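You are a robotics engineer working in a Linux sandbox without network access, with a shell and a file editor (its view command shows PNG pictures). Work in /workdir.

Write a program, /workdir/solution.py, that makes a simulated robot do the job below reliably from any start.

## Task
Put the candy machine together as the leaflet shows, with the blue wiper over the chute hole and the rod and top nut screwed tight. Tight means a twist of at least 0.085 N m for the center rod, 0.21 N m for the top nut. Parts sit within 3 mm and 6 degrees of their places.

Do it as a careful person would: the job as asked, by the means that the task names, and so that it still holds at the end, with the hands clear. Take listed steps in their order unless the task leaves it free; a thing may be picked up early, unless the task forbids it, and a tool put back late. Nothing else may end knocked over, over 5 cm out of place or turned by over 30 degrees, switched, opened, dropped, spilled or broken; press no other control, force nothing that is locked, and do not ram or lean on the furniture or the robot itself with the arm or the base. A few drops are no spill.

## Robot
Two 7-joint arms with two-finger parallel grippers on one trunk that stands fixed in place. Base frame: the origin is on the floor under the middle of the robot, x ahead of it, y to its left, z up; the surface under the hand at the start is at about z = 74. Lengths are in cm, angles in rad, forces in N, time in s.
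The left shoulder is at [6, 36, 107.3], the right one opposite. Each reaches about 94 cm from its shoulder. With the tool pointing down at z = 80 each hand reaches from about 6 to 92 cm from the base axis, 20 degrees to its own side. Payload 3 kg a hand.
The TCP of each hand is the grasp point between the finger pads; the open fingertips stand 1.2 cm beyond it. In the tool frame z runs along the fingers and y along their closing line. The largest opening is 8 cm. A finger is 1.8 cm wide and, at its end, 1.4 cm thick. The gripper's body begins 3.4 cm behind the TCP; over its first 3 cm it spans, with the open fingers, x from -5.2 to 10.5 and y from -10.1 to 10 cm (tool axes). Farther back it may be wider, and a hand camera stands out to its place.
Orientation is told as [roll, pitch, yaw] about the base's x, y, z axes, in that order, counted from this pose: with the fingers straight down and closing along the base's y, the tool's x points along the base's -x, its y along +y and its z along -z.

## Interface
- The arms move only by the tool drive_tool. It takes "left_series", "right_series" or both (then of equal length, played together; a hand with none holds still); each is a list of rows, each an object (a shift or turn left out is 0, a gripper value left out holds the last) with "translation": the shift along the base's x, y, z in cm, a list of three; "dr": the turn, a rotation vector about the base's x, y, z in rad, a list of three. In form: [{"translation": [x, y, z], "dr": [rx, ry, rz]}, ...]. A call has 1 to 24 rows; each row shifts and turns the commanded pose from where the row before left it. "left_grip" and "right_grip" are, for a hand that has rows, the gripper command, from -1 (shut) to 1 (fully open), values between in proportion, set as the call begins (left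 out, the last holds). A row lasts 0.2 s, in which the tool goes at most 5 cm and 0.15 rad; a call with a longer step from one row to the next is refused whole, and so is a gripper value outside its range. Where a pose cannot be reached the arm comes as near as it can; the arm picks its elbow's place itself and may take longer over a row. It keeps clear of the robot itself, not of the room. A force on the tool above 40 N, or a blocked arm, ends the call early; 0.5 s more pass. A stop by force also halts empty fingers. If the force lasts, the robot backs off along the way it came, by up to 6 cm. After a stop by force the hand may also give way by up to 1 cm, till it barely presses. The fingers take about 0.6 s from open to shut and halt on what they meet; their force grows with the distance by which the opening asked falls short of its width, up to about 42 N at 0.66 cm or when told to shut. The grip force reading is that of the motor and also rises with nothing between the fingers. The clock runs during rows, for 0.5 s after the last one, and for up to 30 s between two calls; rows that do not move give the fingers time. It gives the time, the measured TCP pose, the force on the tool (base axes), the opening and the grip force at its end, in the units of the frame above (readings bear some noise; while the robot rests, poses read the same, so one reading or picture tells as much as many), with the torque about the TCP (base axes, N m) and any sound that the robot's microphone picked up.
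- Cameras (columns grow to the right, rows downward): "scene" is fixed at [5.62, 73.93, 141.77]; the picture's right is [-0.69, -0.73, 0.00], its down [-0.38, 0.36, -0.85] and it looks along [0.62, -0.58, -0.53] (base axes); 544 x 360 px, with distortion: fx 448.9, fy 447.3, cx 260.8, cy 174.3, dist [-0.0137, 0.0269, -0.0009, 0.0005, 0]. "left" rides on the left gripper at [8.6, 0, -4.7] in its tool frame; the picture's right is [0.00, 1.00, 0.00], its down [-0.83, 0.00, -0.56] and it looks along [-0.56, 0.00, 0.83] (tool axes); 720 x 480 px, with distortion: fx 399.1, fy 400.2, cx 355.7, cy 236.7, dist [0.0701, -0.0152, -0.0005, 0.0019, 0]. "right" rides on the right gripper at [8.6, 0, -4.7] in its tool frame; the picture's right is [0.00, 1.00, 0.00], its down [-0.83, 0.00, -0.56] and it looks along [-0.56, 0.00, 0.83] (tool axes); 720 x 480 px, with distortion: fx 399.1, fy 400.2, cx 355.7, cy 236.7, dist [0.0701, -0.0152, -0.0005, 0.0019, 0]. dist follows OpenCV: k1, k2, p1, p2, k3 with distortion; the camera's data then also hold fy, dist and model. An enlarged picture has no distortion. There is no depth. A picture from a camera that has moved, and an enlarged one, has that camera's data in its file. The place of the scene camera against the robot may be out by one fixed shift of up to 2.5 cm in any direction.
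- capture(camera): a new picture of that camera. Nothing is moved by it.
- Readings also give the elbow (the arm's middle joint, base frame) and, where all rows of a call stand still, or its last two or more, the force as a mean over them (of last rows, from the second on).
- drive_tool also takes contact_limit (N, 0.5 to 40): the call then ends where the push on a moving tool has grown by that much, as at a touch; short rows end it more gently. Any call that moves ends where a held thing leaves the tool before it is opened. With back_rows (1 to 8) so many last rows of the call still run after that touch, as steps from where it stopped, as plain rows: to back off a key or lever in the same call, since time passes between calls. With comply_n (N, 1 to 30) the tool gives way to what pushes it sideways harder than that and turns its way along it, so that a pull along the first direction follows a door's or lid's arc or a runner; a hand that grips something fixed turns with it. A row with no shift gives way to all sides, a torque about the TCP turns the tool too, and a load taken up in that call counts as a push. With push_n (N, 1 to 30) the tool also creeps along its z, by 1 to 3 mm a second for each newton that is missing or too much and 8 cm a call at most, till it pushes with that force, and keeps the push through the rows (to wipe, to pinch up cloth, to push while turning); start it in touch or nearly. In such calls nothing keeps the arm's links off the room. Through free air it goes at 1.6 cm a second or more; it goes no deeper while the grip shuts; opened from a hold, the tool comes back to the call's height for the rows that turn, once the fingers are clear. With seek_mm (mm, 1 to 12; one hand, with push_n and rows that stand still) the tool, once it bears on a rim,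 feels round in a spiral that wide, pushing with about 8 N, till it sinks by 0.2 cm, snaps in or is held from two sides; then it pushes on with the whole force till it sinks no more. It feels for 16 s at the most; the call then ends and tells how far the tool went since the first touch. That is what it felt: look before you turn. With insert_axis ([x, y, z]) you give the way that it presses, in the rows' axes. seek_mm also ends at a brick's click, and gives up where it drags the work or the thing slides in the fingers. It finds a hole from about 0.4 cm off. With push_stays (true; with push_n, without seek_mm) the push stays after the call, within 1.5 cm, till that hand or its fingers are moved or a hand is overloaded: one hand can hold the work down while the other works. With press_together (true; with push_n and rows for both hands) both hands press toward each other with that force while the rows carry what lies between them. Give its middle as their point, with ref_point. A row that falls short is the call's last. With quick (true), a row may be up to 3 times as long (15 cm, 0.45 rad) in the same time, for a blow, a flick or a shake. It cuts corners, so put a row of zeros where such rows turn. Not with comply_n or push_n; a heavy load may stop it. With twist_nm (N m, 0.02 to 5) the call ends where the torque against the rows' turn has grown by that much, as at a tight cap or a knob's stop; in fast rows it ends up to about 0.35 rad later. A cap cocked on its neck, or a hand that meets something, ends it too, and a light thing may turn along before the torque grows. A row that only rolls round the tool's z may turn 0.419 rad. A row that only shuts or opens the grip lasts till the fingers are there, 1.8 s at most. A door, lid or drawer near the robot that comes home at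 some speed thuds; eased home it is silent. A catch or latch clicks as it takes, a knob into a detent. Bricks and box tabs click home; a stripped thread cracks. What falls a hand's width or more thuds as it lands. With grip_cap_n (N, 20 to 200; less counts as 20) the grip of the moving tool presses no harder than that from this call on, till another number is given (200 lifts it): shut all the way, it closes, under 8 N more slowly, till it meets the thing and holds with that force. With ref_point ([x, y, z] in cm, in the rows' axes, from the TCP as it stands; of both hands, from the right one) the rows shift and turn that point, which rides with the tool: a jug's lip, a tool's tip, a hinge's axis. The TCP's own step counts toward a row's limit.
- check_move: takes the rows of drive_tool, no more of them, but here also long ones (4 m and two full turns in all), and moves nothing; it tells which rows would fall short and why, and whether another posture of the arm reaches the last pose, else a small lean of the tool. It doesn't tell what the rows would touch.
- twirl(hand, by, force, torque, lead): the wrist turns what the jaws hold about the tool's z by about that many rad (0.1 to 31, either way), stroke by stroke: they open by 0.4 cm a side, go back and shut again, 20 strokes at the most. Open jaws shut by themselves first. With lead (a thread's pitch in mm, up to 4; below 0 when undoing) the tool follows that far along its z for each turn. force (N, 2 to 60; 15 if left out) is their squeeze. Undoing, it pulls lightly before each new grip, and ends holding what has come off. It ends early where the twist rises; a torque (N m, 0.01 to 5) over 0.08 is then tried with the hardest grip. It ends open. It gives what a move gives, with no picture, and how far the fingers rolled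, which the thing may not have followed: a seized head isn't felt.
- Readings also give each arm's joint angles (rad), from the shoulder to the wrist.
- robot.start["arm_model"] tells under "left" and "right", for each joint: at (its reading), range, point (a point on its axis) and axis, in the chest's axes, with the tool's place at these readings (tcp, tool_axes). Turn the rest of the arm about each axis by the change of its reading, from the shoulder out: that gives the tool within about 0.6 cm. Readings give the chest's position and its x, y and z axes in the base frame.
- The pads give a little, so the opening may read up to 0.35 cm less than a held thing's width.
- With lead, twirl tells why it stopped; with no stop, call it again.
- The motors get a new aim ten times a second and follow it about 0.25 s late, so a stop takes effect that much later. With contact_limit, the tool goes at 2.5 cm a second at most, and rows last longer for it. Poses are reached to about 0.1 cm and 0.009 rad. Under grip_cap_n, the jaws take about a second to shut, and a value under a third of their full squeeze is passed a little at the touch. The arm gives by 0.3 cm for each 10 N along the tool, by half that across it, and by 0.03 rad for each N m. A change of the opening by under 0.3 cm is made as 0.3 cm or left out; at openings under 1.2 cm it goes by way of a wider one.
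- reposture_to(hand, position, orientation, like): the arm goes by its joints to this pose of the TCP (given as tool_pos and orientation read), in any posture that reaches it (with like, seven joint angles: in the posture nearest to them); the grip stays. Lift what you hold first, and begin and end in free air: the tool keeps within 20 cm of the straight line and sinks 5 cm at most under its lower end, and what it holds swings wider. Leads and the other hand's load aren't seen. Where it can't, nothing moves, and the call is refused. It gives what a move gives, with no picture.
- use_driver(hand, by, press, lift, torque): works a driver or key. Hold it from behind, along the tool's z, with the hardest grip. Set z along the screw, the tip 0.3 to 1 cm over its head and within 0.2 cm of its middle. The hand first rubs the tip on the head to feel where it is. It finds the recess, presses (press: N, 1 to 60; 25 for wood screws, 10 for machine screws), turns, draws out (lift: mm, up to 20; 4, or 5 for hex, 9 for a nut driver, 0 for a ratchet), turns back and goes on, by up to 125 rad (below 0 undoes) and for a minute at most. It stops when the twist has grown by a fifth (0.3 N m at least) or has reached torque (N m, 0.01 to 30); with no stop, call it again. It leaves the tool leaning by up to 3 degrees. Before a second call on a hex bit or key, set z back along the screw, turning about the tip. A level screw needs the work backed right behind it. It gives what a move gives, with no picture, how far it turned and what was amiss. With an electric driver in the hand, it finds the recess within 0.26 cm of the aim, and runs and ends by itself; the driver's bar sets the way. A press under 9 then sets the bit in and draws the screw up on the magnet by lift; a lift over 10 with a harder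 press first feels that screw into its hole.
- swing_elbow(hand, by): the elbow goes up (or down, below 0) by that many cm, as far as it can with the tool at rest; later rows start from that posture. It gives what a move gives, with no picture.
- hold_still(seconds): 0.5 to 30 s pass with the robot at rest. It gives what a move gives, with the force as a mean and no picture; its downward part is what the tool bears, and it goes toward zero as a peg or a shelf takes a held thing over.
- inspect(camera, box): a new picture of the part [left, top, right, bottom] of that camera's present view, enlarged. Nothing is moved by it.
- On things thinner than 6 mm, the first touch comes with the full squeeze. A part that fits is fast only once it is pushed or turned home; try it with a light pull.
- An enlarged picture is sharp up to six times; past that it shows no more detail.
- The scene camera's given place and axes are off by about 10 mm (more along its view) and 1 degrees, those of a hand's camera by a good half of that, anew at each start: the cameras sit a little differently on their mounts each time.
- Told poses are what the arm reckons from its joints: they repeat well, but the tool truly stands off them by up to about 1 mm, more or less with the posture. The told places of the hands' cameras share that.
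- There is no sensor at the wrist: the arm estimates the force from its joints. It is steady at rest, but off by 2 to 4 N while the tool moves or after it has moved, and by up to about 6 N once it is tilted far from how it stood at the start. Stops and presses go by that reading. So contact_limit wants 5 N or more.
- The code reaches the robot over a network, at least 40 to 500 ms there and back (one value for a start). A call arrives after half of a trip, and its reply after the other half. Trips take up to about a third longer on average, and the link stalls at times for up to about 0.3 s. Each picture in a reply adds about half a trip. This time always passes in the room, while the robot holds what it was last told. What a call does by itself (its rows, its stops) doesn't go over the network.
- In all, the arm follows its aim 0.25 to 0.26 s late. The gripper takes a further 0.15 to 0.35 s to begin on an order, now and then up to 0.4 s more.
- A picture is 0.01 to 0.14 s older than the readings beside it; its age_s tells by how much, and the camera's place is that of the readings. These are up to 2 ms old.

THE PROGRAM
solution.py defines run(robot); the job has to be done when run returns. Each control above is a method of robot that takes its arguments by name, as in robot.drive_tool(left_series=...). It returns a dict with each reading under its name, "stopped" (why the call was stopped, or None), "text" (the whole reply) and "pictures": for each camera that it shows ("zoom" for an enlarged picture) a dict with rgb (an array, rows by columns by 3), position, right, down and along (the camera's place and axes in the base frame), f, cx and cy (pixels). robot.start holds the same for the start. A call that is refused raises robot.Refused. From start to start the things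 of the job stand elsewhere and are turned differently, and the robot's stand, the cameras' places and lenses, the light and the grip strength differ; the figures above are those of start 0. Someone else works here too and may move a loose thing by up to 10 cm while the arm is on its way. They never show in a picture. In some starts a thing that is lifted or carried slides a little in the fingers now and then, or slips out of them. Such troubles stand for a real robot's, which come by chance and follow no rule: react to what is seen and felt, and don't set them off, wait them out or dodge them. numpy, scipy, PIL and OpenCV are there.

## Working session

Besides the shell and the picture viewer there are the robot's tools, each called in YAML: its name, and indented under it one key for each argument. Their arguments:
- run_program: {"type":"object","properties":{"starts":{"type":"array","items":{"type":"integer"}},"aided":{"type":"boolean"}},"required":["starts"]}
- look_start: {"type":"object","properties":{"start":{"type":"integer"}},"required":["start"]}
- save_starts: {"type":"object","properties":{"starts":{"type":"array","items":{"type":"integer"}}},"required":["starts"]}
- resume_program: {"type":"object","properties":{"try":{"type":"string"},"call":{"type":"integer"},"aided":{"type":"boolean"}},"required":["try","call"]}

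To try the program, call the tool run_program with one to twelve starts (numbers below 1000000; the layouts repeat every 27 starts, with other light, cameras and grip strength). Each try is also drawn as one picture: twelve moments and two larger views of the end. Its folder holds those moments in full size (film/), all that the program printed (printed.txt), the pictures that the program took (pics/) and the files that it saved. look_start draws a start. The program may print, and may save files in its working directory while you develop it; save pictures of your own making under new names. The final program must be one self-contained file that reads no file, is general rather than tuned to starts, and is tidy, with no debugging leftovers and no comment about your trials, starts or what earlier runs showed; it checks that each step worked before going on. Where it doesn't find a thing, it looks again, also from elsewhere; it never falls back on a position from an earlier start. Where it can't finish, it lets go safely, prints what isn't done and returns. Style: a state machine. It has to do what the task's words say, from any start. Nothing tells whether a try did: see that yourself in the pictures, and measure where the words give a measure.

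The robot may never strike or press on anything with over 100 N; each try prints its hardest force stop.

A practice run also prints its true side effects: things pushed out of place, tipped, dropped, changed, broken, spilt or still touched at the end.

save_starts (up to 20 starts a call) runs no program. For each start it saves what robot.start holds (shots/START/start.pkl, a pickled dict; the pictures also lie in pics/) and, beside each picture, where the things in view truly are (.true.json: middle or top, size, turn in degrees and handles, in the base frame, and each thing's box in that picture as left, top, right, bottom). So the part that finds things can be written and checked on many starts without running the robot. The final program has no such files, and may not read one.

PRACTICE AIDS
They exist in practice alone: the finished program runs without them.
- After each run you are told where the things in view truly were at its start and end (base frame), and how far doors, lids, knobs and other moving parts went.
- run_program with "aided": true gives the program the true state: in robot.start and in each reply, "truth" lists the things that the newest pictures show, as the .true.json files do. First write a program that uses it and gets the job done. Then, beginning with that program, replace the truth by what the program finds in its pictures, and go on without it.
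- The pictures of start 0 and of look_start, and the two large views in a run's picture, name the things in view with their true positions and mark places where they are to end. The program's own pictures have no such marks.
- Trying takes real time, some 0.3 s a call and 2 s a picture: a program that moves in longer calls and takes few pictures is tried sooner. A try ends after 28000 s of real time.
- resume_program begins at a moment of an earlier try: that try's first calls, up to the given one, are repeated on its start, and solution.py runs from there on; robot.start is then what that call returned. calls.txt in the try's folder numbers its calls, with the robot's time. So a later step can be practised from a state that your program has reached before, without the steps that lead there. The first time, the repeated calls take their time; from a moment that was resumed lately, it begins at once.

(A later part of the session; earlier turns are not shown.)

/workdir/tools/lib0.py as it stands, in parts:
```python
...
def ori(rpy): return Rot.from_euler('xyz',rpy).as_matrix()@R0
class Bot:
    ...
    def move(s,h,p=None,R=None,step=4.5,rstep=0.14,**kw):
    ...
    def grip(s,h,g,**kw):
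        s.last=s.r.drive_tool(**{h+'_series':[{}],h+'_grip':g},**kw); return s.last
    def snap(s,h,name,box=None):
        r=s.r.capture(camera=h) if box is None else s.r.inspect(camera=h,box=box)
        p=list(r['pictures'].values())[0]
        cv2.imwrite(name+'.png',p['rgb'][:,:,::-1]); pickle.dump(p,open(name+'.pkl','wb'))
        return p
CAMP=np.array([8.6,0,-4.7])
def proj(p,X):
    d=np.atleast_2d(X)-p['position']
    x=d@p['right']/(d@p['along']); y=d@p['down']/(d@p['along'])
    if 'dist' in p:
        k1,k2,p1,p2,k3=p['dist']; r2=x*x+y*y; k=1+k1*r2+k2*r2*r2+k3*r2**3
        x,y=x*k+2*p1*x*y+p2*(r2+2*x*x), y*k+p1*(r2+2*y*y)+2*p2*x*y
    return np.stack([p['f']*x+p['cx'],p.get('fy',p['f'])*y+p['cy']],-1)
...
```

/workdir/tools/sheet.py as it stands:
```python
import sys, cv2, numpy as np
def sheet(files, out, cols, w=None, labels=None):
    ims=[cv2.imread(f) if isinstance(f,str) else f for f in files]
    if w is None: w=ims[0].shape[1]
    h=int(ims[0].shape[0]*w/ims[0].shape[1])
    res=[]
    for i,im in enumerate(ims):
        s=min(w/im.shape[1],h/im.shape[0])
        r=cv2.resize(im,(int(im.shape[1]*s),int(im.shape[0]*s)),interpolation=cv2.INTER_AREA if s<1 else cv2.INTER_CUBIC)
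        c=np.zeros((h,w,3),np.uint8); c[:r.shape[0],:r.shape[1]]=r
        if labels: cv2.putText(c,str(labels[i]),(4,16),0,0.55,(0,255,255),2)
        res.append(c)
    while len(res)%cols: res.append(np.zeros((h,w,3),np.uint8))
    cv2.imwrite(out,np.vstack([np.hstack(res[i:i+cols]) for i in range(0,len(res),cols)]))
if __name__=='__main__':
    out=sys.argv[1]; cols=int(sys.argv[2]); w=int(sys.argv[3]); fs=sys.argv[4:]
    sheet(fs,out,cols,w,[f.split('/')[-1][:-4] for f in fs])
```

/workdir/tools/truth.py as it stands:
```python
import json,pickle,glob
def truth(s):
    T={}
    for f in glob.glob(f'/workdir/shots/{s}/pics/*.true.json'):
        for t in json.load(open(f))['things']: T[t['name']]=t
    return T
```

View /tmp/a.png

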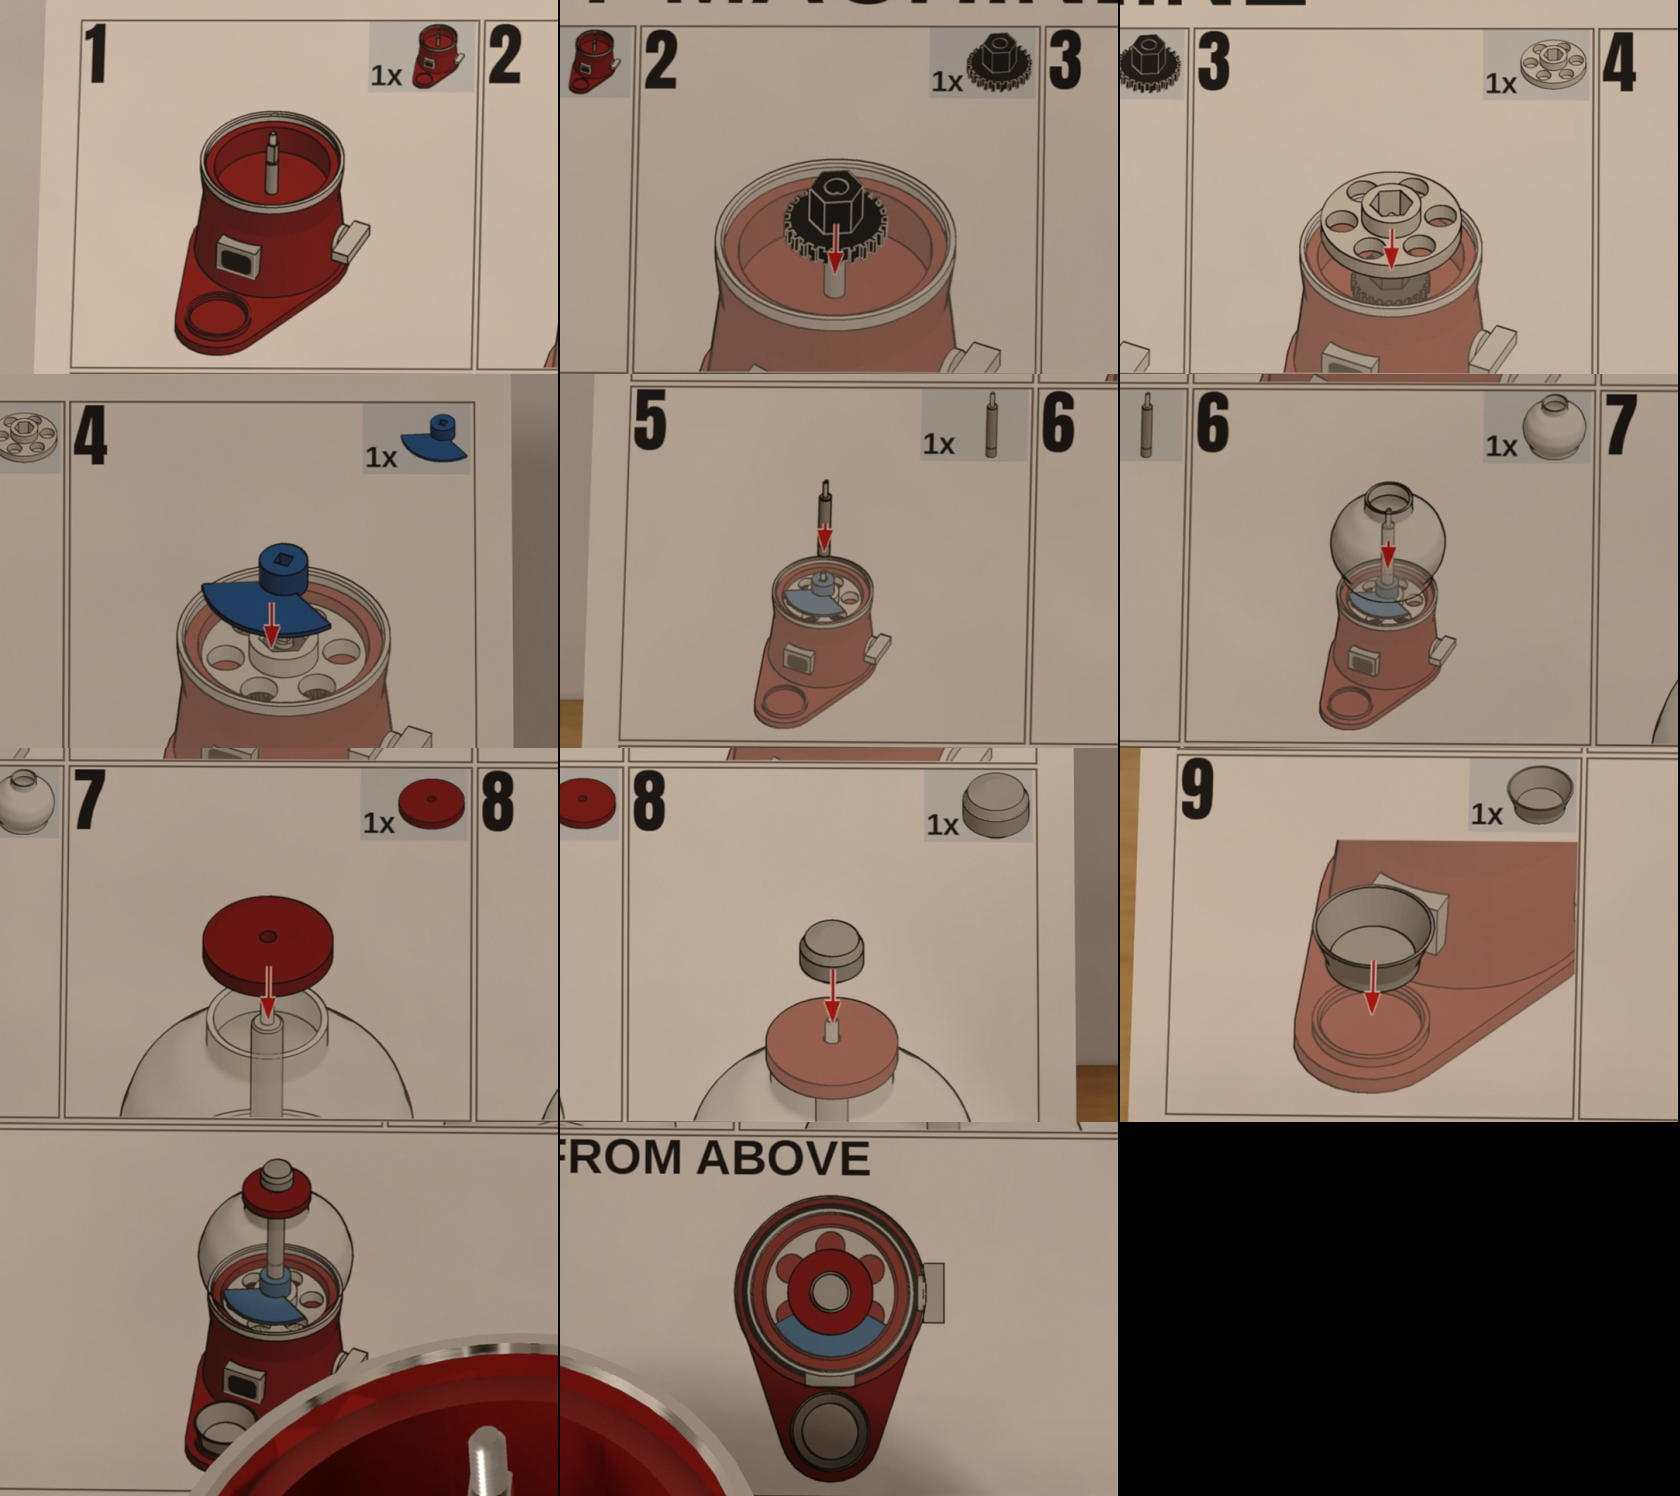

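View /tmp/b.png

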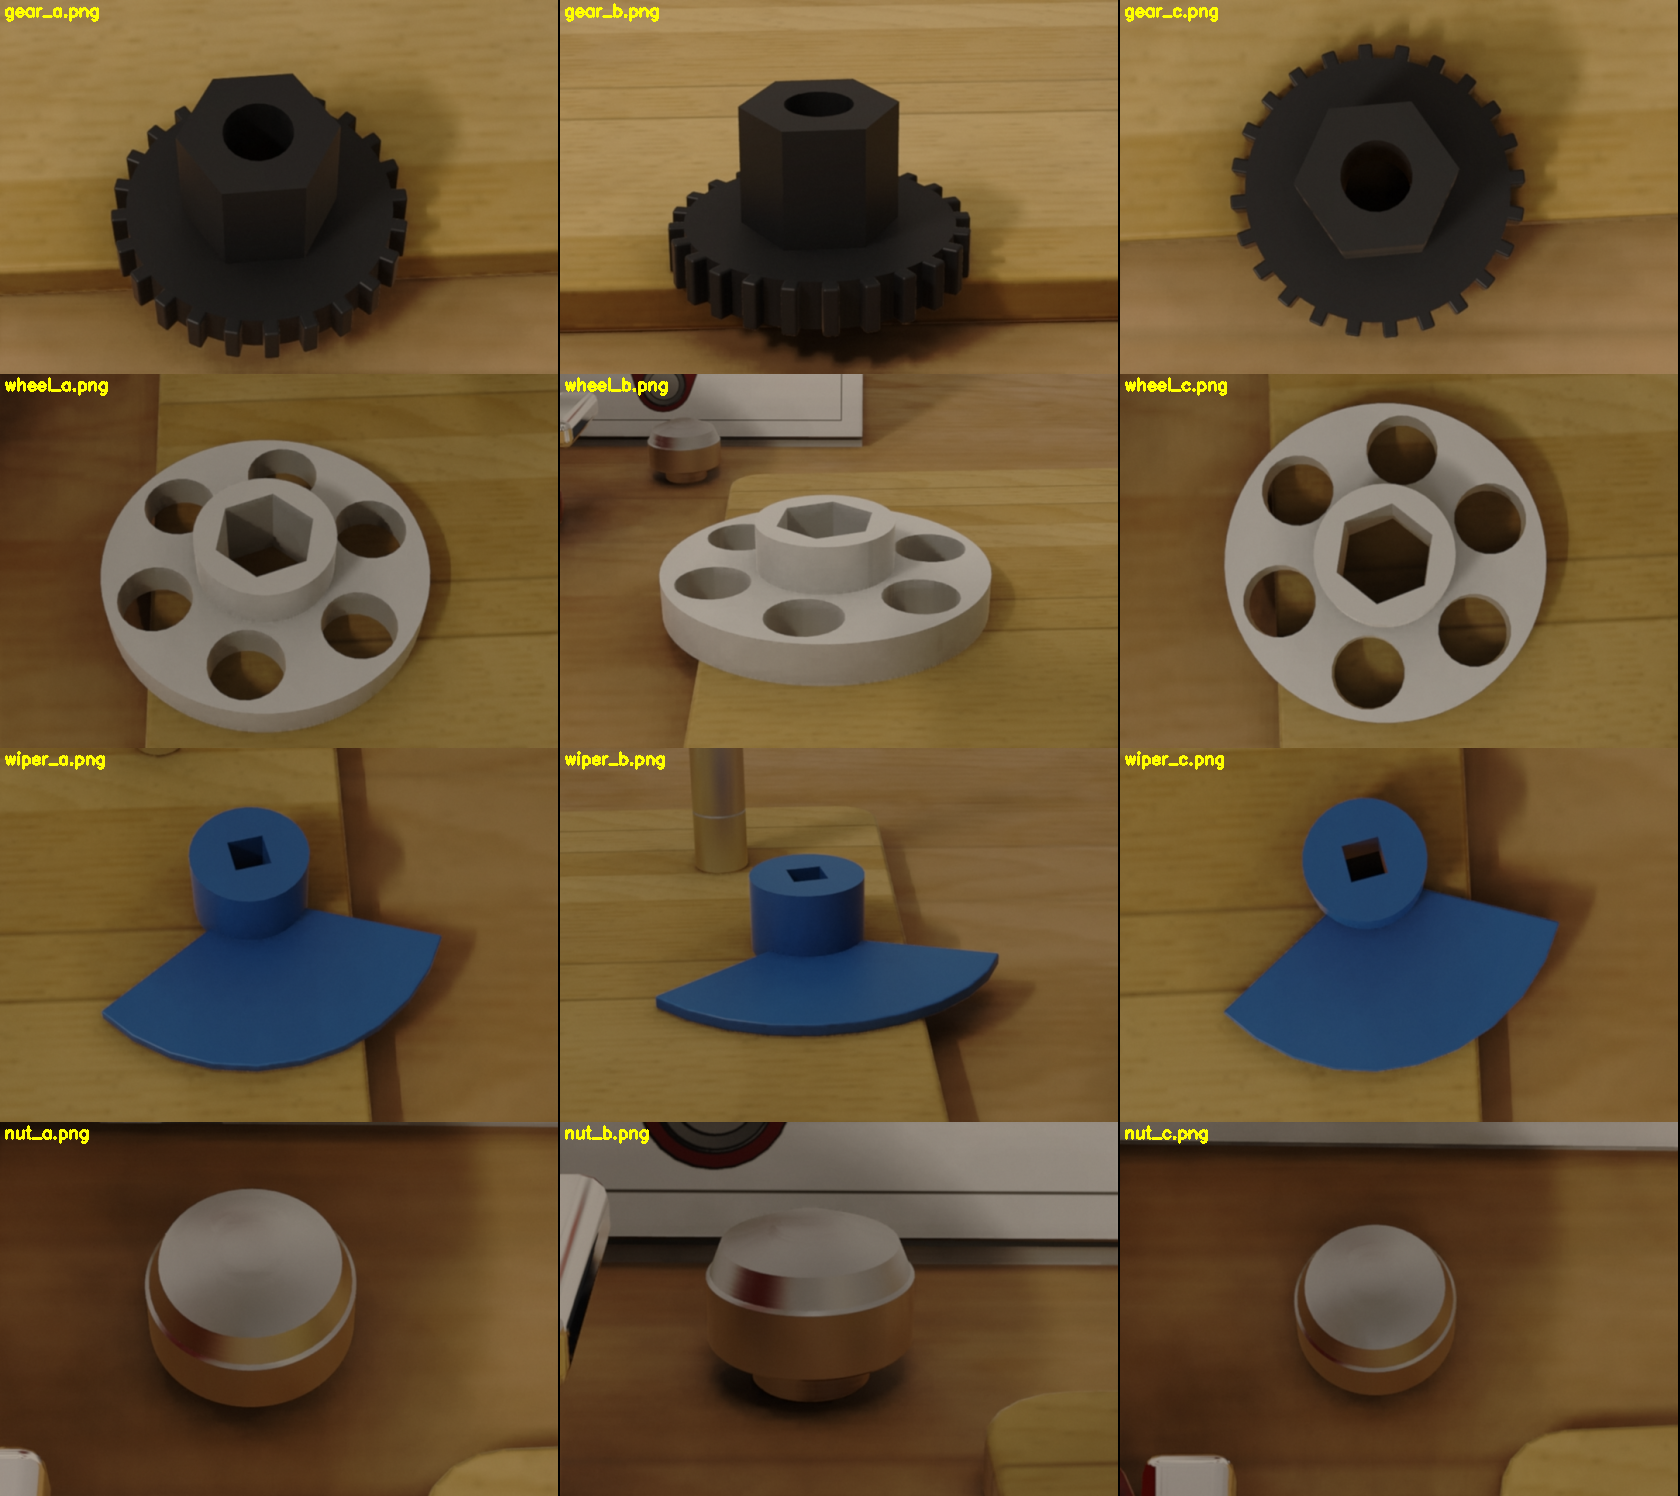

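View /tmp/c.png

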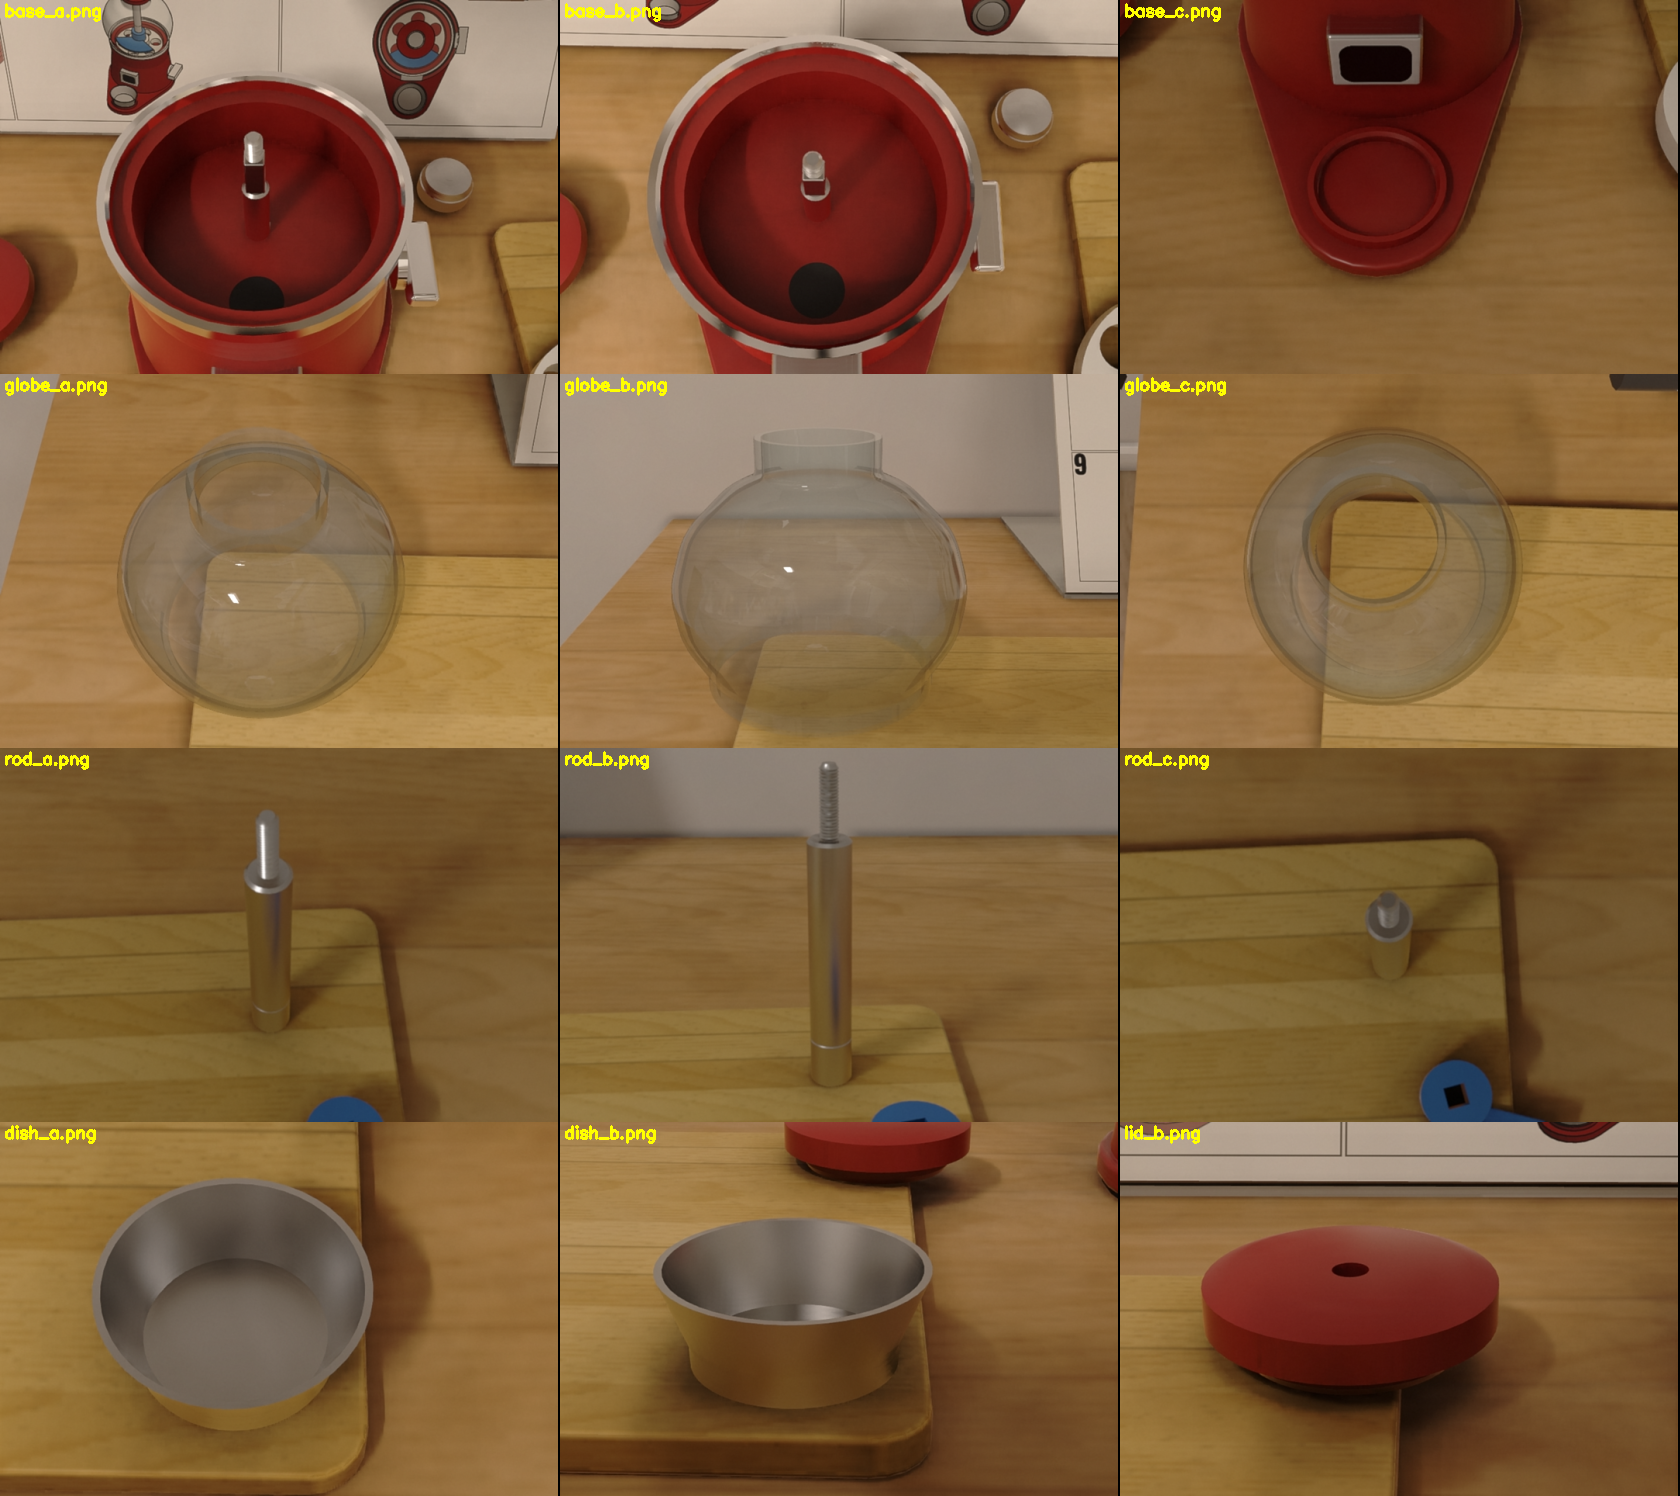

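```bash
cd /workdir
python3 - <<'EOF'
import sys; sys.path.insert(0,'tools')
from truth import *
import numpy as np
np.set_printoptions(precision=4,suppress=True,linewidth=200)
from collections import defaultdict
S=defaultdict(set)
for s in range(27):
    T=truth(s)
    for n,t in T.items():
        if 'size' in t and t['tilt']==0: S[n].add(tuple(t['size']))
    d=pickle.load(open(f'shots/{s}/start.pkl','rb'))
    if s<6:
      for h in ['left','right']:
        p=d['pictures'][h]; A=np.array(d['arm_model'][h]['tool_axes']).T; tcp=np.array(d['arm_model'][h]['tcp'])+d['chest position']
        print(s,h,A.T@(p['position']-tcp),A.T@p['along'],A.T@p['right'],p['f'],p['fy'],p['cx'],p['cy'],p['dist'])
for n in S: print(n,S[n])
for s in range(27):
    T=truth(s); d=pickle.load(open(f'shots/{s}/start.pkl','rb')); p=d['pictures']['scene']
    def r(X): return '%.0f/%.0f'%(np.hypot(X[0]-6,X[1]-36),np.hypot(X[0]-6,X[1]+36))
    out=''
    if 'candy machine base' in T:
        b=T['candy machine base']; a=np.radians(b['yaw']+90); ax=np.array(b['centre'][:2])+3.2*np.array([np.cos(a),np.sin(a)]); out='axis '+r(ax)
    print(s,out,' '.join(n.split()[-1]+' '+r(T[n]['centre']) for n in ['drive gear','portion wheel','wiper','center rod','top nut','globe','globe lid','catch dish']),p['position'].round(),p['f'])
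print(truth(4)['candy machine leaflet'], truth(2)['top nut'],truth(4)['drive gear'])
EOF
```

```text
0 left [ 8.5775 -0.0315 -4.6963] [-0.564  -0.      0.8257] [-0.001   1.     -0.0006] 399.1 400.2 355.7 236.7 [ 0.0701 -0.0152 -0.0005  0.0019  0.    ]
0 right [ 8.5682  0.0796 -4.7734] [-0.5638  0.0001  0.8259] [-0.0007  1.     -0.0006] 399.1 400.2 355.7 236.7 [ 0.0701 -0.0152 -0.0005  0.0019  0.    ]
1 left [ 8.5885  0.0001 -4.6846] [-0.5629 -0.0003  0.8266] [0.0008 1.     0.001 ] 399.1 400.2 355.7 236.7 [ 0.0701 -0.0152 -0.0005  0.0019  0.    ]
1 right [ 8.5596  0.0903 -4.7608] [-0.563  -0.0004  0.8265] [0.0007 1.     0.001 ] 399.1 400.2 355.7 236.7 [ 0.0701 -0.0152 -0.0005  0.0019  0.    ]
2 left [ 8.5814 -0.0117 -4.6974] [-0.5633  0.0004  0.8262] [-0.0012  1.     -0.0013] 399.1 400.2 355.7 236.7 [ 0.0701 -0.0152 -0.0005  0.0019  0.    ]
2 right [ 8.561   0.0828 -4.7883] [-0.5631  0.0002  0.8264] [-0.0012  1.     -0.001 ] 399.1 400.2 355.7 236.7 [ 0.0701 -0.0152 -0.0005  0.0019  0.    ]
3 left [ 8.5891 -0.0213 -4.7117] [-0.5618  0.0001  0.8272] [ 0.0001  1.     -0.0001] 399.1 400.2 355.7 236.7 [ 0.0701 -0.0152 -0.0005  0.0019  0.    ]
3 right [ 8.5828  0.0323 -4.7849] [-0.562   0.      0.8272] [0.0001 1.     0.    ] 399.1 400.2 355.7 236.7 [ 0.0701 -0.0152 -0.0005  0.0019  0.    ]
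4 left [ 8.5828 -0.0415 -4.6749] [-0.5617 -0.0012  0.8273] [-0.0009  1.      0.0008] 399.1 400.2 355.7 236.7 [ 0.0701 -0.0152 -0.0005  0.0019  0.    ]
4 right [ 8.5339  0.0362 -4.7932] [-0.5617 -0.0012  0.8274] [-0.0008  1.      0.0008] 399.1 400.2 355.7 236.7 [ 0.0701 -0.0152 -0.0005  0.0019  0.    ]
5 left [ 8.5509 -0.0091 -4.6983] [-0.563   0.0002  0.8265] [-0.0007  1.     -0.0006] 399.1 400.2 355.7 236.7 [ 0.0701 -0.0152 -0.0005  0.0019  0.    ]
5 right [ 8.5324  0.0588 -4.7457] [-0.563   0.0002  0.8264] [-0.0007  1.     -0.0007] 399.1 400.2 355.7 236.7 [ 0.0701 -0.0152 -0.0005  0.0019  0.    ]
drive gear {(4.9, 4.9, 2.8)}
portion wheel {(8.8, 8.7, 2.4)}
wiper {(7.6, 5.7, 1.7)}
globe {(13.2, 13.2, 11.2)}
globe lid {(5.8, 5.8, 1.6)}
catch dish {(5.4, 5.4, 2.0)}
center rod {(1.4, 1.4, 10.9)}
top nut {(2.8, 2.7, 2.3)}
wheel board {(31.0, 20.0, 2.3)}
candy machine base {(12.7, 19.2, 13.1)}
globe board {(31.0, 20.0, 0.9)}
candy machine leaflet {(42.0, 19.3, 26.5)}
0 axis 73/82 gear 76/56 wheel 74/68 wiper 91/61 rod 94/69 nut 82/83 globe 69/110 lid 69/90 dish 55/82 [  6.  74. 142.] 448.9
1 axis 96/57 gear 87/33 wheel 98/44 wiper 101/34 rod 108/43 nut 111/45 globe 93/86 lid 84/66 dish 99/76 [ 74.  27. 165.] 398.2
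2 axis 73/82 gear 93/77 wheel 66/61 wiper 88/62 rod 93/69 nut 87/85 globe 71/110 lid 70/95 dish 56/87 [ 21.  65. 154.] 453.9
3 axis 79/84 gear 87/76 wheel 74/65 wiper 97/63 rod 100/73 nut 108/80 globe 60/98 lid 75/100 dish 61/83 [ 45.  14. 181.] 488.9
4 axis 73/82 gear 82/79 wheel 88/71 wiper 88/57 rod 95/71 nut 73/61 globe 76/112 lid 70/90 dish 52/90 [ -4. 125. 198.] 488.9
5 axis 75/80 gear 67/60 wheel 88/72 wiper 94/57 rod 95/66 nut 99/75 globe 64/104 lid 72/88 dish 61/89 [ 15.  77. 140.] 464.3
6 axis 81/81 gear 104/69 wheel 90/73 wiper 96/57 rod 101/72 nut 104/76 globe 78/104 lid 77/90 dish 68/80 [ 16.  61. 140.] 488.9
7 axis 79/84 gear 102/80 wheel 89/80 wiper 96/65 rod 102/74 nut 83/66 globe 64/99 lid 74/95 dish 77/104 [ 36.  64. 151.] 395.7
8  gear 96/71 wheel 88/76 wiper 94/59 rod 101/73 nut 106/80 globe 68/107 lid 76/95 dish 64/87 [ 33.  50. 169.] 402.3
9 axis 77/77 gear 83/53 wheel 87/70 wiper 99/64 rod 102/70 nut 93/66 globe 71/107 lid 57/94 dish 68/82 [ 29.  75. 154.] 423.7
10 axis 73/82 gear 75/59 wheel 86/73 wiper 87/58 rod 94/68 nut 67/62 globe 70/110 lid 71/93 dish 61/91 [ 26.  76. 149.] 484.2
11 axis 73/82 gear 90/74 wheel 74/59 wiper 85/53 rod 90/65 nut 75/71 globe 56/95 lid 74/98 dish 66/91 [ 27.  60. 156.] 488.9
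12 axis 73/82 gear 78/55 wheel 83/78 wiper 88/69 rod 94/69 nut 71/66 globe 57/104 lid 69/96 dish 56/82 [ 22.  66. 158.] 434.4
13 axis 77/86 gear 77/68 wheel 87/81 wiper 83/61 rod 97/76 nut 95/80 globe 82/117 lid 68/97 dish 61/83 [ 42.  -3. 181.] 414.8
14 axis 73/82 gear 75/56 wheel 70/64 wiper 84/56 rod 96/72 nut 89/77 globe 68/109 lid 69/92 dish 53/83 [ 16.  77. 142.] 466.4
15 axis 75/80 gear 70/57 wheel 80/66 wiper 85/61 rod 97/68 nut 103/72 globe 72/111 lid 69/91 dish 58/78 [ 32. -12. 183.] 488.9
16 axis 79/84 gear 84/59 wheel 75/66 wiper 93/59 rod 101/74 nut 102/79 globe 74/110 lid 78/98 dish 61/85 [ 11.  70. 139.] 427.9
17 axis 75/80 gear 82/57 wheel 84/70 wiper 92/58 rod 101/72 nut 99/73 globe 64/103 lid 72/96 dish 58/83 [ 43. -44. 169.] 420.2
18 axis 73/82 gear 72/62 wheel 80/73 wiper 100/76 rod 93/69 nut 93/74 globe 67/106 lid 63/91 dish 55/98 [ 25.  72. 147.] 463.7
19 axis 73/82 gear 95/76 wheel 82/72 wiper 86/61 rod 97/72 nut 68/60 globe 74/114 lid 66/94 dish 53/92 [ 23.  14. 215.] 488.9
20 axis 75/80 gear 68/60 wheel 87/77 wiper 90/54 rod 98/69 nut 96/75 globe 57/94 lid 75/104 dish 57/78 [ 42.  20. 179.] 370.2
21 axis 73/82 gear 74/57 wheel 77/71 wiper 92/77 rod 93/68 nut 89/61 globe 64/106 lid 72/101 dish 62/87 [ 10.  78. 128.] 465.8
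22 axis 81/81 gear 83/59 wheel 89/73 wiper 96/58 rod 104/74 nut 115/81 globe 66/99 lid 78/94 dish 63/81 [ 43.  76. 148.] 416.7
23 axis 77/77 gear 78/57 wheel 84/70 wiper 101/75 rod 100/69 nut 73/61 globe 75/105 lid 66/84 dish 54/83 [ 23.  17. 212.] 488.9
24 axis 73/82 gear 84/77 wheel 72/68 wiper 100/74 rod 92/68 nut 79/59 globe 65/107 lid 69/93 dish 56/81 [ 19.  73. 142.] 485.4
25 axis 79/84 gear 75/63 wheel 87/74 wiper 93/64 rod 99/74 nut 98/78 globe 68/106 lid 76/99 dish 65/92 [ 23.  14. 212.] 488.9
26 axis 75/80 gear 89/65 wheel 83/74 wiper 73/64 rod 98/69 nut 93/74 globe 67/98 lid 73/89 dish 55/80 [ 37. -37. 163.] 488.9
{'name': 'candy machine leaflet', 'centre': [93.7, -0.5, 87.3], 'size': [42.0, 19.3, 26.5], 'yaw': -90.0, 'tilt': 0, 'foot_top_z': [74.0, 100.5], 'box': [34, 314, 434, 488]} {'name': 'top nut', 'centre': [84.2, -1.5, 75.1], 'size': [2.8, 2.7, 2.3], 'yaw': 101.0, 'tilt': 180, 'foot_top_z': [74.0, 76.3], 'box': [197, 287, 222, 309]} {'name': 'drive gear', 'centre': [78.2, -3.8, 76.1], 'size': [4.9, 4.9, 2.8], 'yaw': 24.0, 'tilt': 20, 'foot_top_z': [73.8, 78.4], 'box': [194, 267, 240, 306]}
```

```bash
cd /workdir; cat > tools/ba0.py <<'EOF'
import numpy as np, cv2, pickle, glob, sys, itertools, time
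from scipy.spatial.transform import Rotation as Rot
from scipy.optimize import least_squares
np.set_printoptions(precision=4,suppress=True,linewidth=200)
def feats(p):
    g=cv2.cvtColor(p['rgb'],cv2.COLOR_RGB2GRAY)
    g=cv2.createCLAHE(3.0,(6,4)).apply(cv2.GaussianBlur(g,(0,0),0.6))
    k,d=cv2.SIFT_create(2500,contrastThreshold=0.02,enable_precise_upscale=True).detectAndCompute(g,None)
    uv=np.array([q.pt for q in k])
    K=np.array([[p['f'],0,p['cx']],[0,p.get('fy',p['f']),p['cy']],[0,0,1]])
    xy=cv2.undistortPoints(uv[:,None],K,np.array(p.get('dist',np.zeros(5))))[:,0]
    d=np.sqrt(d/d.sum(1,keepdims=True))
    return xy,d
def pose(p):
    return Rot.from_matrix(np.stack([p['right'],p['down'],p['along']],1)).as_matrix(),np.array(p['position'])
def epi(x,P,M,intr=True):
    D=Rot.from_rotvec(x[:3]).as_matrix(); out=[]
    for i,j,a,b in M:
        if len(x)>6:
            a=a*(1+x[6])+x[7:9]; b=b*(1+x[6])+x[7:9]
        Ri,ti=P[i][0]@D,P[i][1]+P[i][0]@x[3:6]; Rj,tj=P[j][0]@D,P[j][1]+P[j][0]@x[3:6]
        da=np.c_[a,np.ones(len(a))]@Ri.T; db=np.c_[b,np.ones(len(b))]@Rj.T
        t=tj-ti
        na=np.cross(db,t); nb=np.cross(t,da)
        e=(da*na).sum(1)
        out.append(400*e/np.sqrt(((na@Ri)[:,:2]**2).sum(1)+((nb@Rj)[:,:2]**2).sum(1)))
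    return np.concatenate(out)
def calib(pics,intr=False,verbose=True):
    F=[feats(p) for p in pics]; P=[pose(p) for p in pics]; M=[]
    for i,j in itertools.combinations(range(len(pics)),2):
        if np.linalg.norm(P[i][1]-P[j][1])<4: continue
        m=cv2.BFMatcher().knnMatch(F[i][1],F[j][1],k=2)
        m=np.array([(a.queryIdx,a.trainIdx) for a,b in m if a.distance<0.75*b.distance]).reshape(-1,2)
        a,b=F[i][0][m[:,0]],F[j][0][m[:,1]]
        ok=np.linalg.norm(a-b,axis=1)>0.01
        a,b=a[ok],b[ok]
        if len(a)<8: continue
        ok=abs(epi(np.zeros(6),P,[(i,j,a,b)]))<25
        if ok.sum()>=8: M.append((i,j,a[ok],b[ok]))
    x=np.zeros(9 if intr else 6)
    for s in [5,2,1,0.5]:
        r=least_squares(lambda x:epi(x,P,M),x,loss='cauchy',f_scale=s); x=r.x
    e=epi(x,P,M)
    if verbose: print(len(M),len(e),(abs(e)<1).sum(),np.median(abs(e)),x)
    return x,P,M
if __name__=='__main__':
    d='runs/004_start0/'
    for names in [['base','dish','lid','globe'],['gear','wheel','wiper','nut','rod']]:
        fs=[f for n in names for f in sorted(glob.glob(d+n+'_?_f.pkl'))]
        pics=[pickle.load(open(f,'rb')) for f in fs]
        calib(pics,True); x,P,M=calib(pics)
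        calib(pics[:len(pics)//2]); calib(pics[len(pics)//2:])
        print([(i,j,len(a),round(float(np.median(epi(x,P,[(i,j,a,b)]))),2)) for i,j,a,b in M if len(a)>60][:30])
EOF
time python3 tools/ba0.py
```

```text
39 2306 1954 0.34561786790986143 [ 0.0105 -0.0002  0.0016  2.1308  0.1188 -1.4334 -0.0024 -0.0023  0.0043]
39 2306 1945 0.37266596390429585 [ 0.0079 -0.001   0.0016  1.2519  0.1898 -1.3576]
10 711 592 0.2862821639696981 [ 0.0078 -0.0031  0.0019 -3.1361  0.242  -1.6366]
10 625 548 0.2698440329622553 [ 0.0135 -0.0009 -0.001   1.4813  0.3092 -1.2595]
[(0, 1, 307, -0.15), (0, 2, 90, -0.15), (0, 5, 116, 0.0), (0, 6, 70, -0.46), (1, 2, 100, -0.26), (1, 5, 132, -0.19), (2, 3, 61, -0.36), (4, 6, 140, -0.22), (4, 8, 125, 0.3), (6, 8, 139, 0.57), (7, 9, 232, 0.0)]
81 5542 4677 0.3465478364774255 [-0.0054 -0.0005  0.004  -0.915  -0.0707  0.0424  0.002   0.0014  0.0028]
81 5542 4661 0.3572594199706318 [-0.0074  0.0001  0.0041 -0.1493 -0.0414 -0.0128]
15 944 750 0.3721349367733384 [-0.0063  0.0002  0.0028  0.7586 -0.1175  0.0053]
22 1717 1463 0.29783963812315223 [-0.0087  0.0005  0.0042  2.5393 -0.0496 -0.0371]
[(0, 2, 123, 0.44), (0, 5, 62, 0.55), (0, 6, 65, 0.33), (1, 4, 74, -0.06), (1, 7, 67, -0.2), (2, 3, 90, 0.22), (2, 5, 152, 0.37), (2, 6, 109, -0.09), (2, 8, 206, -0.23), (2, 11, 86, 0.38), (2, 12, 83, -0.19), (2, 14, 180, -0.64), (3, 5, 96, 0.1), (3, 11, 100, 0.18), (4, 10, 100, -0.03), (4, 13, 69, -0.25), (5, 8, 174, 0.17), (5, 9, 66, -0.4), (5, 11, 189, 0.02), (5, 14, 132, -0.16), (6, 8, 236, 0.04), (6, 12, 168, -0.28), (6, 13, 96, 0.36), (6, 14, 132, -0.25), (7, 13, 70, -0.08), (8, 11, 77, 0.24), (8, 12, 185, 0.31), (8, 14, 298, -0.13), (9, 10, 75, -0.08), (9, 11, 204, -0.03)]
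real	0m15.160s
user	0m25.406s
sys	0m0.766s
```

```bash
cd /workdir; cat >> tools/lib0.py <<'EOF'
def view2(b,h,X,dist,yaw,slant,name,size=None,full=True,safe=None):
    """camera looks at X from dist; slant = angle of the optical axis from straight down (deg)"""
    R=ori([0,np.radians(34.25-slant),np.radians(yaw)]); al=R@np.array([-0.5627,0,0.8266])
    cam=np.array(X)-dist*al; tcp=cam-R@CAMP
    p0,Ra=b.pose(h)
    if safe: b.move(h,[p0[0],p0[1],max(p0[2],safe)]); b.move(h,[tcp[0],tcp[1],max(tcp[2],safe)],R)
    b.move(h,tcp,R)
    e=np.linalg.norm(b.pose(h)[0]-tcp)
    if e>0.3: print(name,'short',e)
    p=b.snap(h,name+'_f'); pickle.dump({k:v for k,v in b.last.items() if k!='pictures'},open(name+'_r.pkl','wb'))
    if size:
        u,v=proj(p,np.array(X))[0]; w=size/dist*400/2
        return b.snap(h,name,[int(u-1.5*w),int(v-w),int(u+1.5*w),int(v+w)])
EOF
cat tools/lib0.py > solution.py; cat >> solution.py <<'EOF'
def run(robot):
    b=Bot(robot)
    b.move('right',[45,-45,108])
    for i,(yaw,sl) in enumerate([(0,34),(60,34),(60,10),(-20,5),(-80,34),(-80,10),(-130,20)]):
        view2(b,'left',[70,25,74],38,yaw,sl,f'calL{i}')
    for i in range(3): print(robot.capture(camera='left')['pictures']['left']['along'], robot.hold_still(seconds=0.5)['left_orientation'])
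    b.move('left',[60,15,105],ori([0,0,0]))
    C=[74,10.2,83.5]
    for i,(yaw,sl,d) in enumerate([(0,30,24),(-20,8,24),(-80,30,24),(-100,55,26),(40,30,26),(0,72,30)]):
        view2(b,'left',C,d,yaw,sl,f'base{i}',13,safe=100)
    view2(b,'left',[74,10.2,85],30,0,72,'post0',5.5)
    view2(b,'left',[74,10.2,85],22,-30,50,'post1',5.5,safe=100)
    view2(b,'left',[68,10.2,79],32,-60,55,'side0',16,safe=100)
    view2(b,'left',[64,10.2,75],24,-30,30,'seat0',8,safe=100)
    view2(b,'left',[64,10.2,75],24,30,50,'seat1',8,safe=100)
    b.move('left',[50,35,108],ori([0,0,0]))
    for n,X,sz in [('dish',[60.3,25.9,75.9],7),('lid',[73.6,23.8,75.7],7)]:
        view2(b,'left',X,25,-60,30,n+'0',sz,safe=100)
        view2(b,'left',X,32,0,68,n+'1',sz,safe=100)
    view2(b,'left',[73.5,50.7,80.5],32,0,75,'globe0',15,safe=100)
    view2(b,'left',[73.5,50.7,80.5],30,60,40,'globe1',15,safe=100)
    b.move('left',[45,45,108],ori([0,0,0]))
    for i,(yaw,sl) in enumerate([(0,34),(-60,34),(-60,10),(20,5),(80,34),(80,10),(130,20)]):
        view2(b,'right',[70,-20,74],38,yaw,sl,f'calR{i}')
    b.move('right',[55,-25,105],ori([0,0,0]))
    for n,X,sz in [('gear',[59.2,-18.5,76.3],6),('wheel',[67.2,-5.4,76.1],10),('wiper',[67.3,-31.2,75.8],8),('nut',[80.1,0.3,75.1],4.5),('rod',[74.1,-28.4,80.3],12)]:
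        view2(b,'right',X,24,70,35,n+'0',sz,safe=100)
        view2(b,'right',X,32,20,68,n+'1',sz,safe=100)
    b.move('right',[55,-35,105],ori([0,0,0]))
    for g in [1,0,-1]:
        b.grip('right',g); print(g,b.last['right_width']); b.snap('right',f'fing{g}')
    try:
        p=b.snap('right','out',[200,300,520,560]); print({k:(v.shape if k=='rgb' else v) for k,v in p.items()})
    except Exception as e: print(e)
    p=b.snap('right','whole',[0,0,720,480]); print({k:(v.shape if k=='rgb' else v) for k,v in p.items()})
    p=b.snap('right','tall',[300,100,400,480]); print({k:(v.shape if k=='rgb' else v) for k,v in p.items()})
    r=robot.check_move(right_series=[{'translation':[35,30,-10]}]); print(r)
    r=robot.check_move(right_series=[{'translation':[5,5,-10]}]); print(r)
EOF
```

```text
(no output)
```

run_program:
  starts: [0]

```text
start 0: the program ran to its end; ended at 207 s after 184 calls; force stops 0; side effects: none; picture: runs/005_start0/film.png
truly, at the start (base frame, cm): drive gear middle [59.2, -18.5, 76.3], turned -175.0 degrees; portion wheel middle [67.2, -5.4, 76.1], turned 81.0 degrees; wiper middle [67.3, -31.2, 75.8], turned -75.0 degrees; globe middle [73.5, 50.7, 80.5], turned 146.0 degrees; globe lid middle [73.6, 23.8, 75.7], turned 106.0 degrees; catch dish middle [60.3, 25.9, 75.9], turned -144.0 degrees; center rod middle [74.1, -28.4, 80.3], turned 2.0 degrees; top nut middle [80.1, 0.3, 75.1], turned 89.0 degrees; wheel board middle [68.6, -17.6, 75.1], turned -88.0 degrees; candy machine base middle [70.8, 10.2, 80.5], turned -90.0 degrees; candy machine handle middle [74.0, 3.4, 78.1], turned to -720.0 degrees (shut -720.0, open 720.0); globe board middle [67.5, 38.5, 74.4], turned -92.0 degrees
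truly, at the end (base frame, cm): drive gear middle [59.2, -18.5, 76.3], turned -175.0 degrees; portion wheel middle [67.2, -5.4, 76.1], turned 81.0 degrees; wiper middle [67.3, -31.2, 75.8], turned -75.0 degrees; globe middle [73.5, 50.7, 80.5], turned 146.0 degrees; globe lid middle [73.6, 23.8, 75.7], turned 106.0 degrees; catch dish middle [60.3, 25.9, 75.9], turned -144.0 degrees; center rod middle [74.1, -28.4, 80.3], turned 2.0 degrees; top nut middle [80.1, 0.3, 75.1], turned 89.0 degrees; wheel board middle [68.6, -17.6, 75.1], turned -88.0 degrees; globe board middle [67.5, 38.5, 74.4], turned -92.0 degrees
truly, parts that move: candy machine handle turns from -720 (shut) to 720 (open) degrees: -720 at the start, -720 to -720 on the way, -720 at the end
[-0.2161 -0.261  -0.9409] [0.003, 0.249, -2.272]
[-0.2161 -0.2609 -0.9409] [0.003, 0.249, -2.272]
[-0.2161 -0.2609 -0.9409] [0.003, 0.249, -2.272]
base1 short 2.651142163060732
calR3 short 0.4970299222601364
stopped stopped in row 2 (right hand): the arm was blocked; the commanded pose is now the measured one
stopped stopped in row 8 (right hand): the arm was blocked; the commanded pose is now the measured one
stopped stopped in row 3 (right hand): the arm was blocked (forearm on something outside); the commanded pose is now the measured one
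rod0 short 7.260733203029428
stopped stopped in row 1 (right hand): the arm was blocked; the commanded pose is now the measured one
1 8.01
0 3.99
-1 0.0
560 is not a number from 0 to 480
{'position': array([ 46.45, -34.88, 109.7 ]), 'right': array([ 0.0055,  1.    , -0.001 ]), 'down': array([ 0.8269, -0.004 ,  0.5625]), 'along': array([ 0.5625, -0.0038, -0.8269]), 'f': 411.0, 'cx': 357.5, 'cy': 237.6, 'age_s': 0.027, 'rgb': (482, 720, 3)}
{'position': array([ 46.45, -34.87, 109.7 ]), 'right': array([ 0.0055,  1.    , -0.001 ]), 'down': array([ 0.8269, -0.0041,  0.5625]), 'along': array([ 0.5625, -0.0038, -0.8269]), 'f': 516.4, 'cx': 367.3, 'cy': 174.9, 'age_s': 0.042, 'rgb': (482, 720, 3)}
{'stopped': None, 'text': 'right hand would fall short: row 1 (row 1: the arm is stretched; short by 10.7 cm and 0.0 rad; no clear posture reaches the last pose from here)', 'right hand would fall short': 'row 1 (row 1: the arm is stretched; short by 10.7 cm and 0.0 rad; no clear posture reaches the last pose from here)', 'pictures': {}}
{'stopped': None, 'text': 'every row is in reach', 'every row is in reach': '', 'pictures': {}}
```

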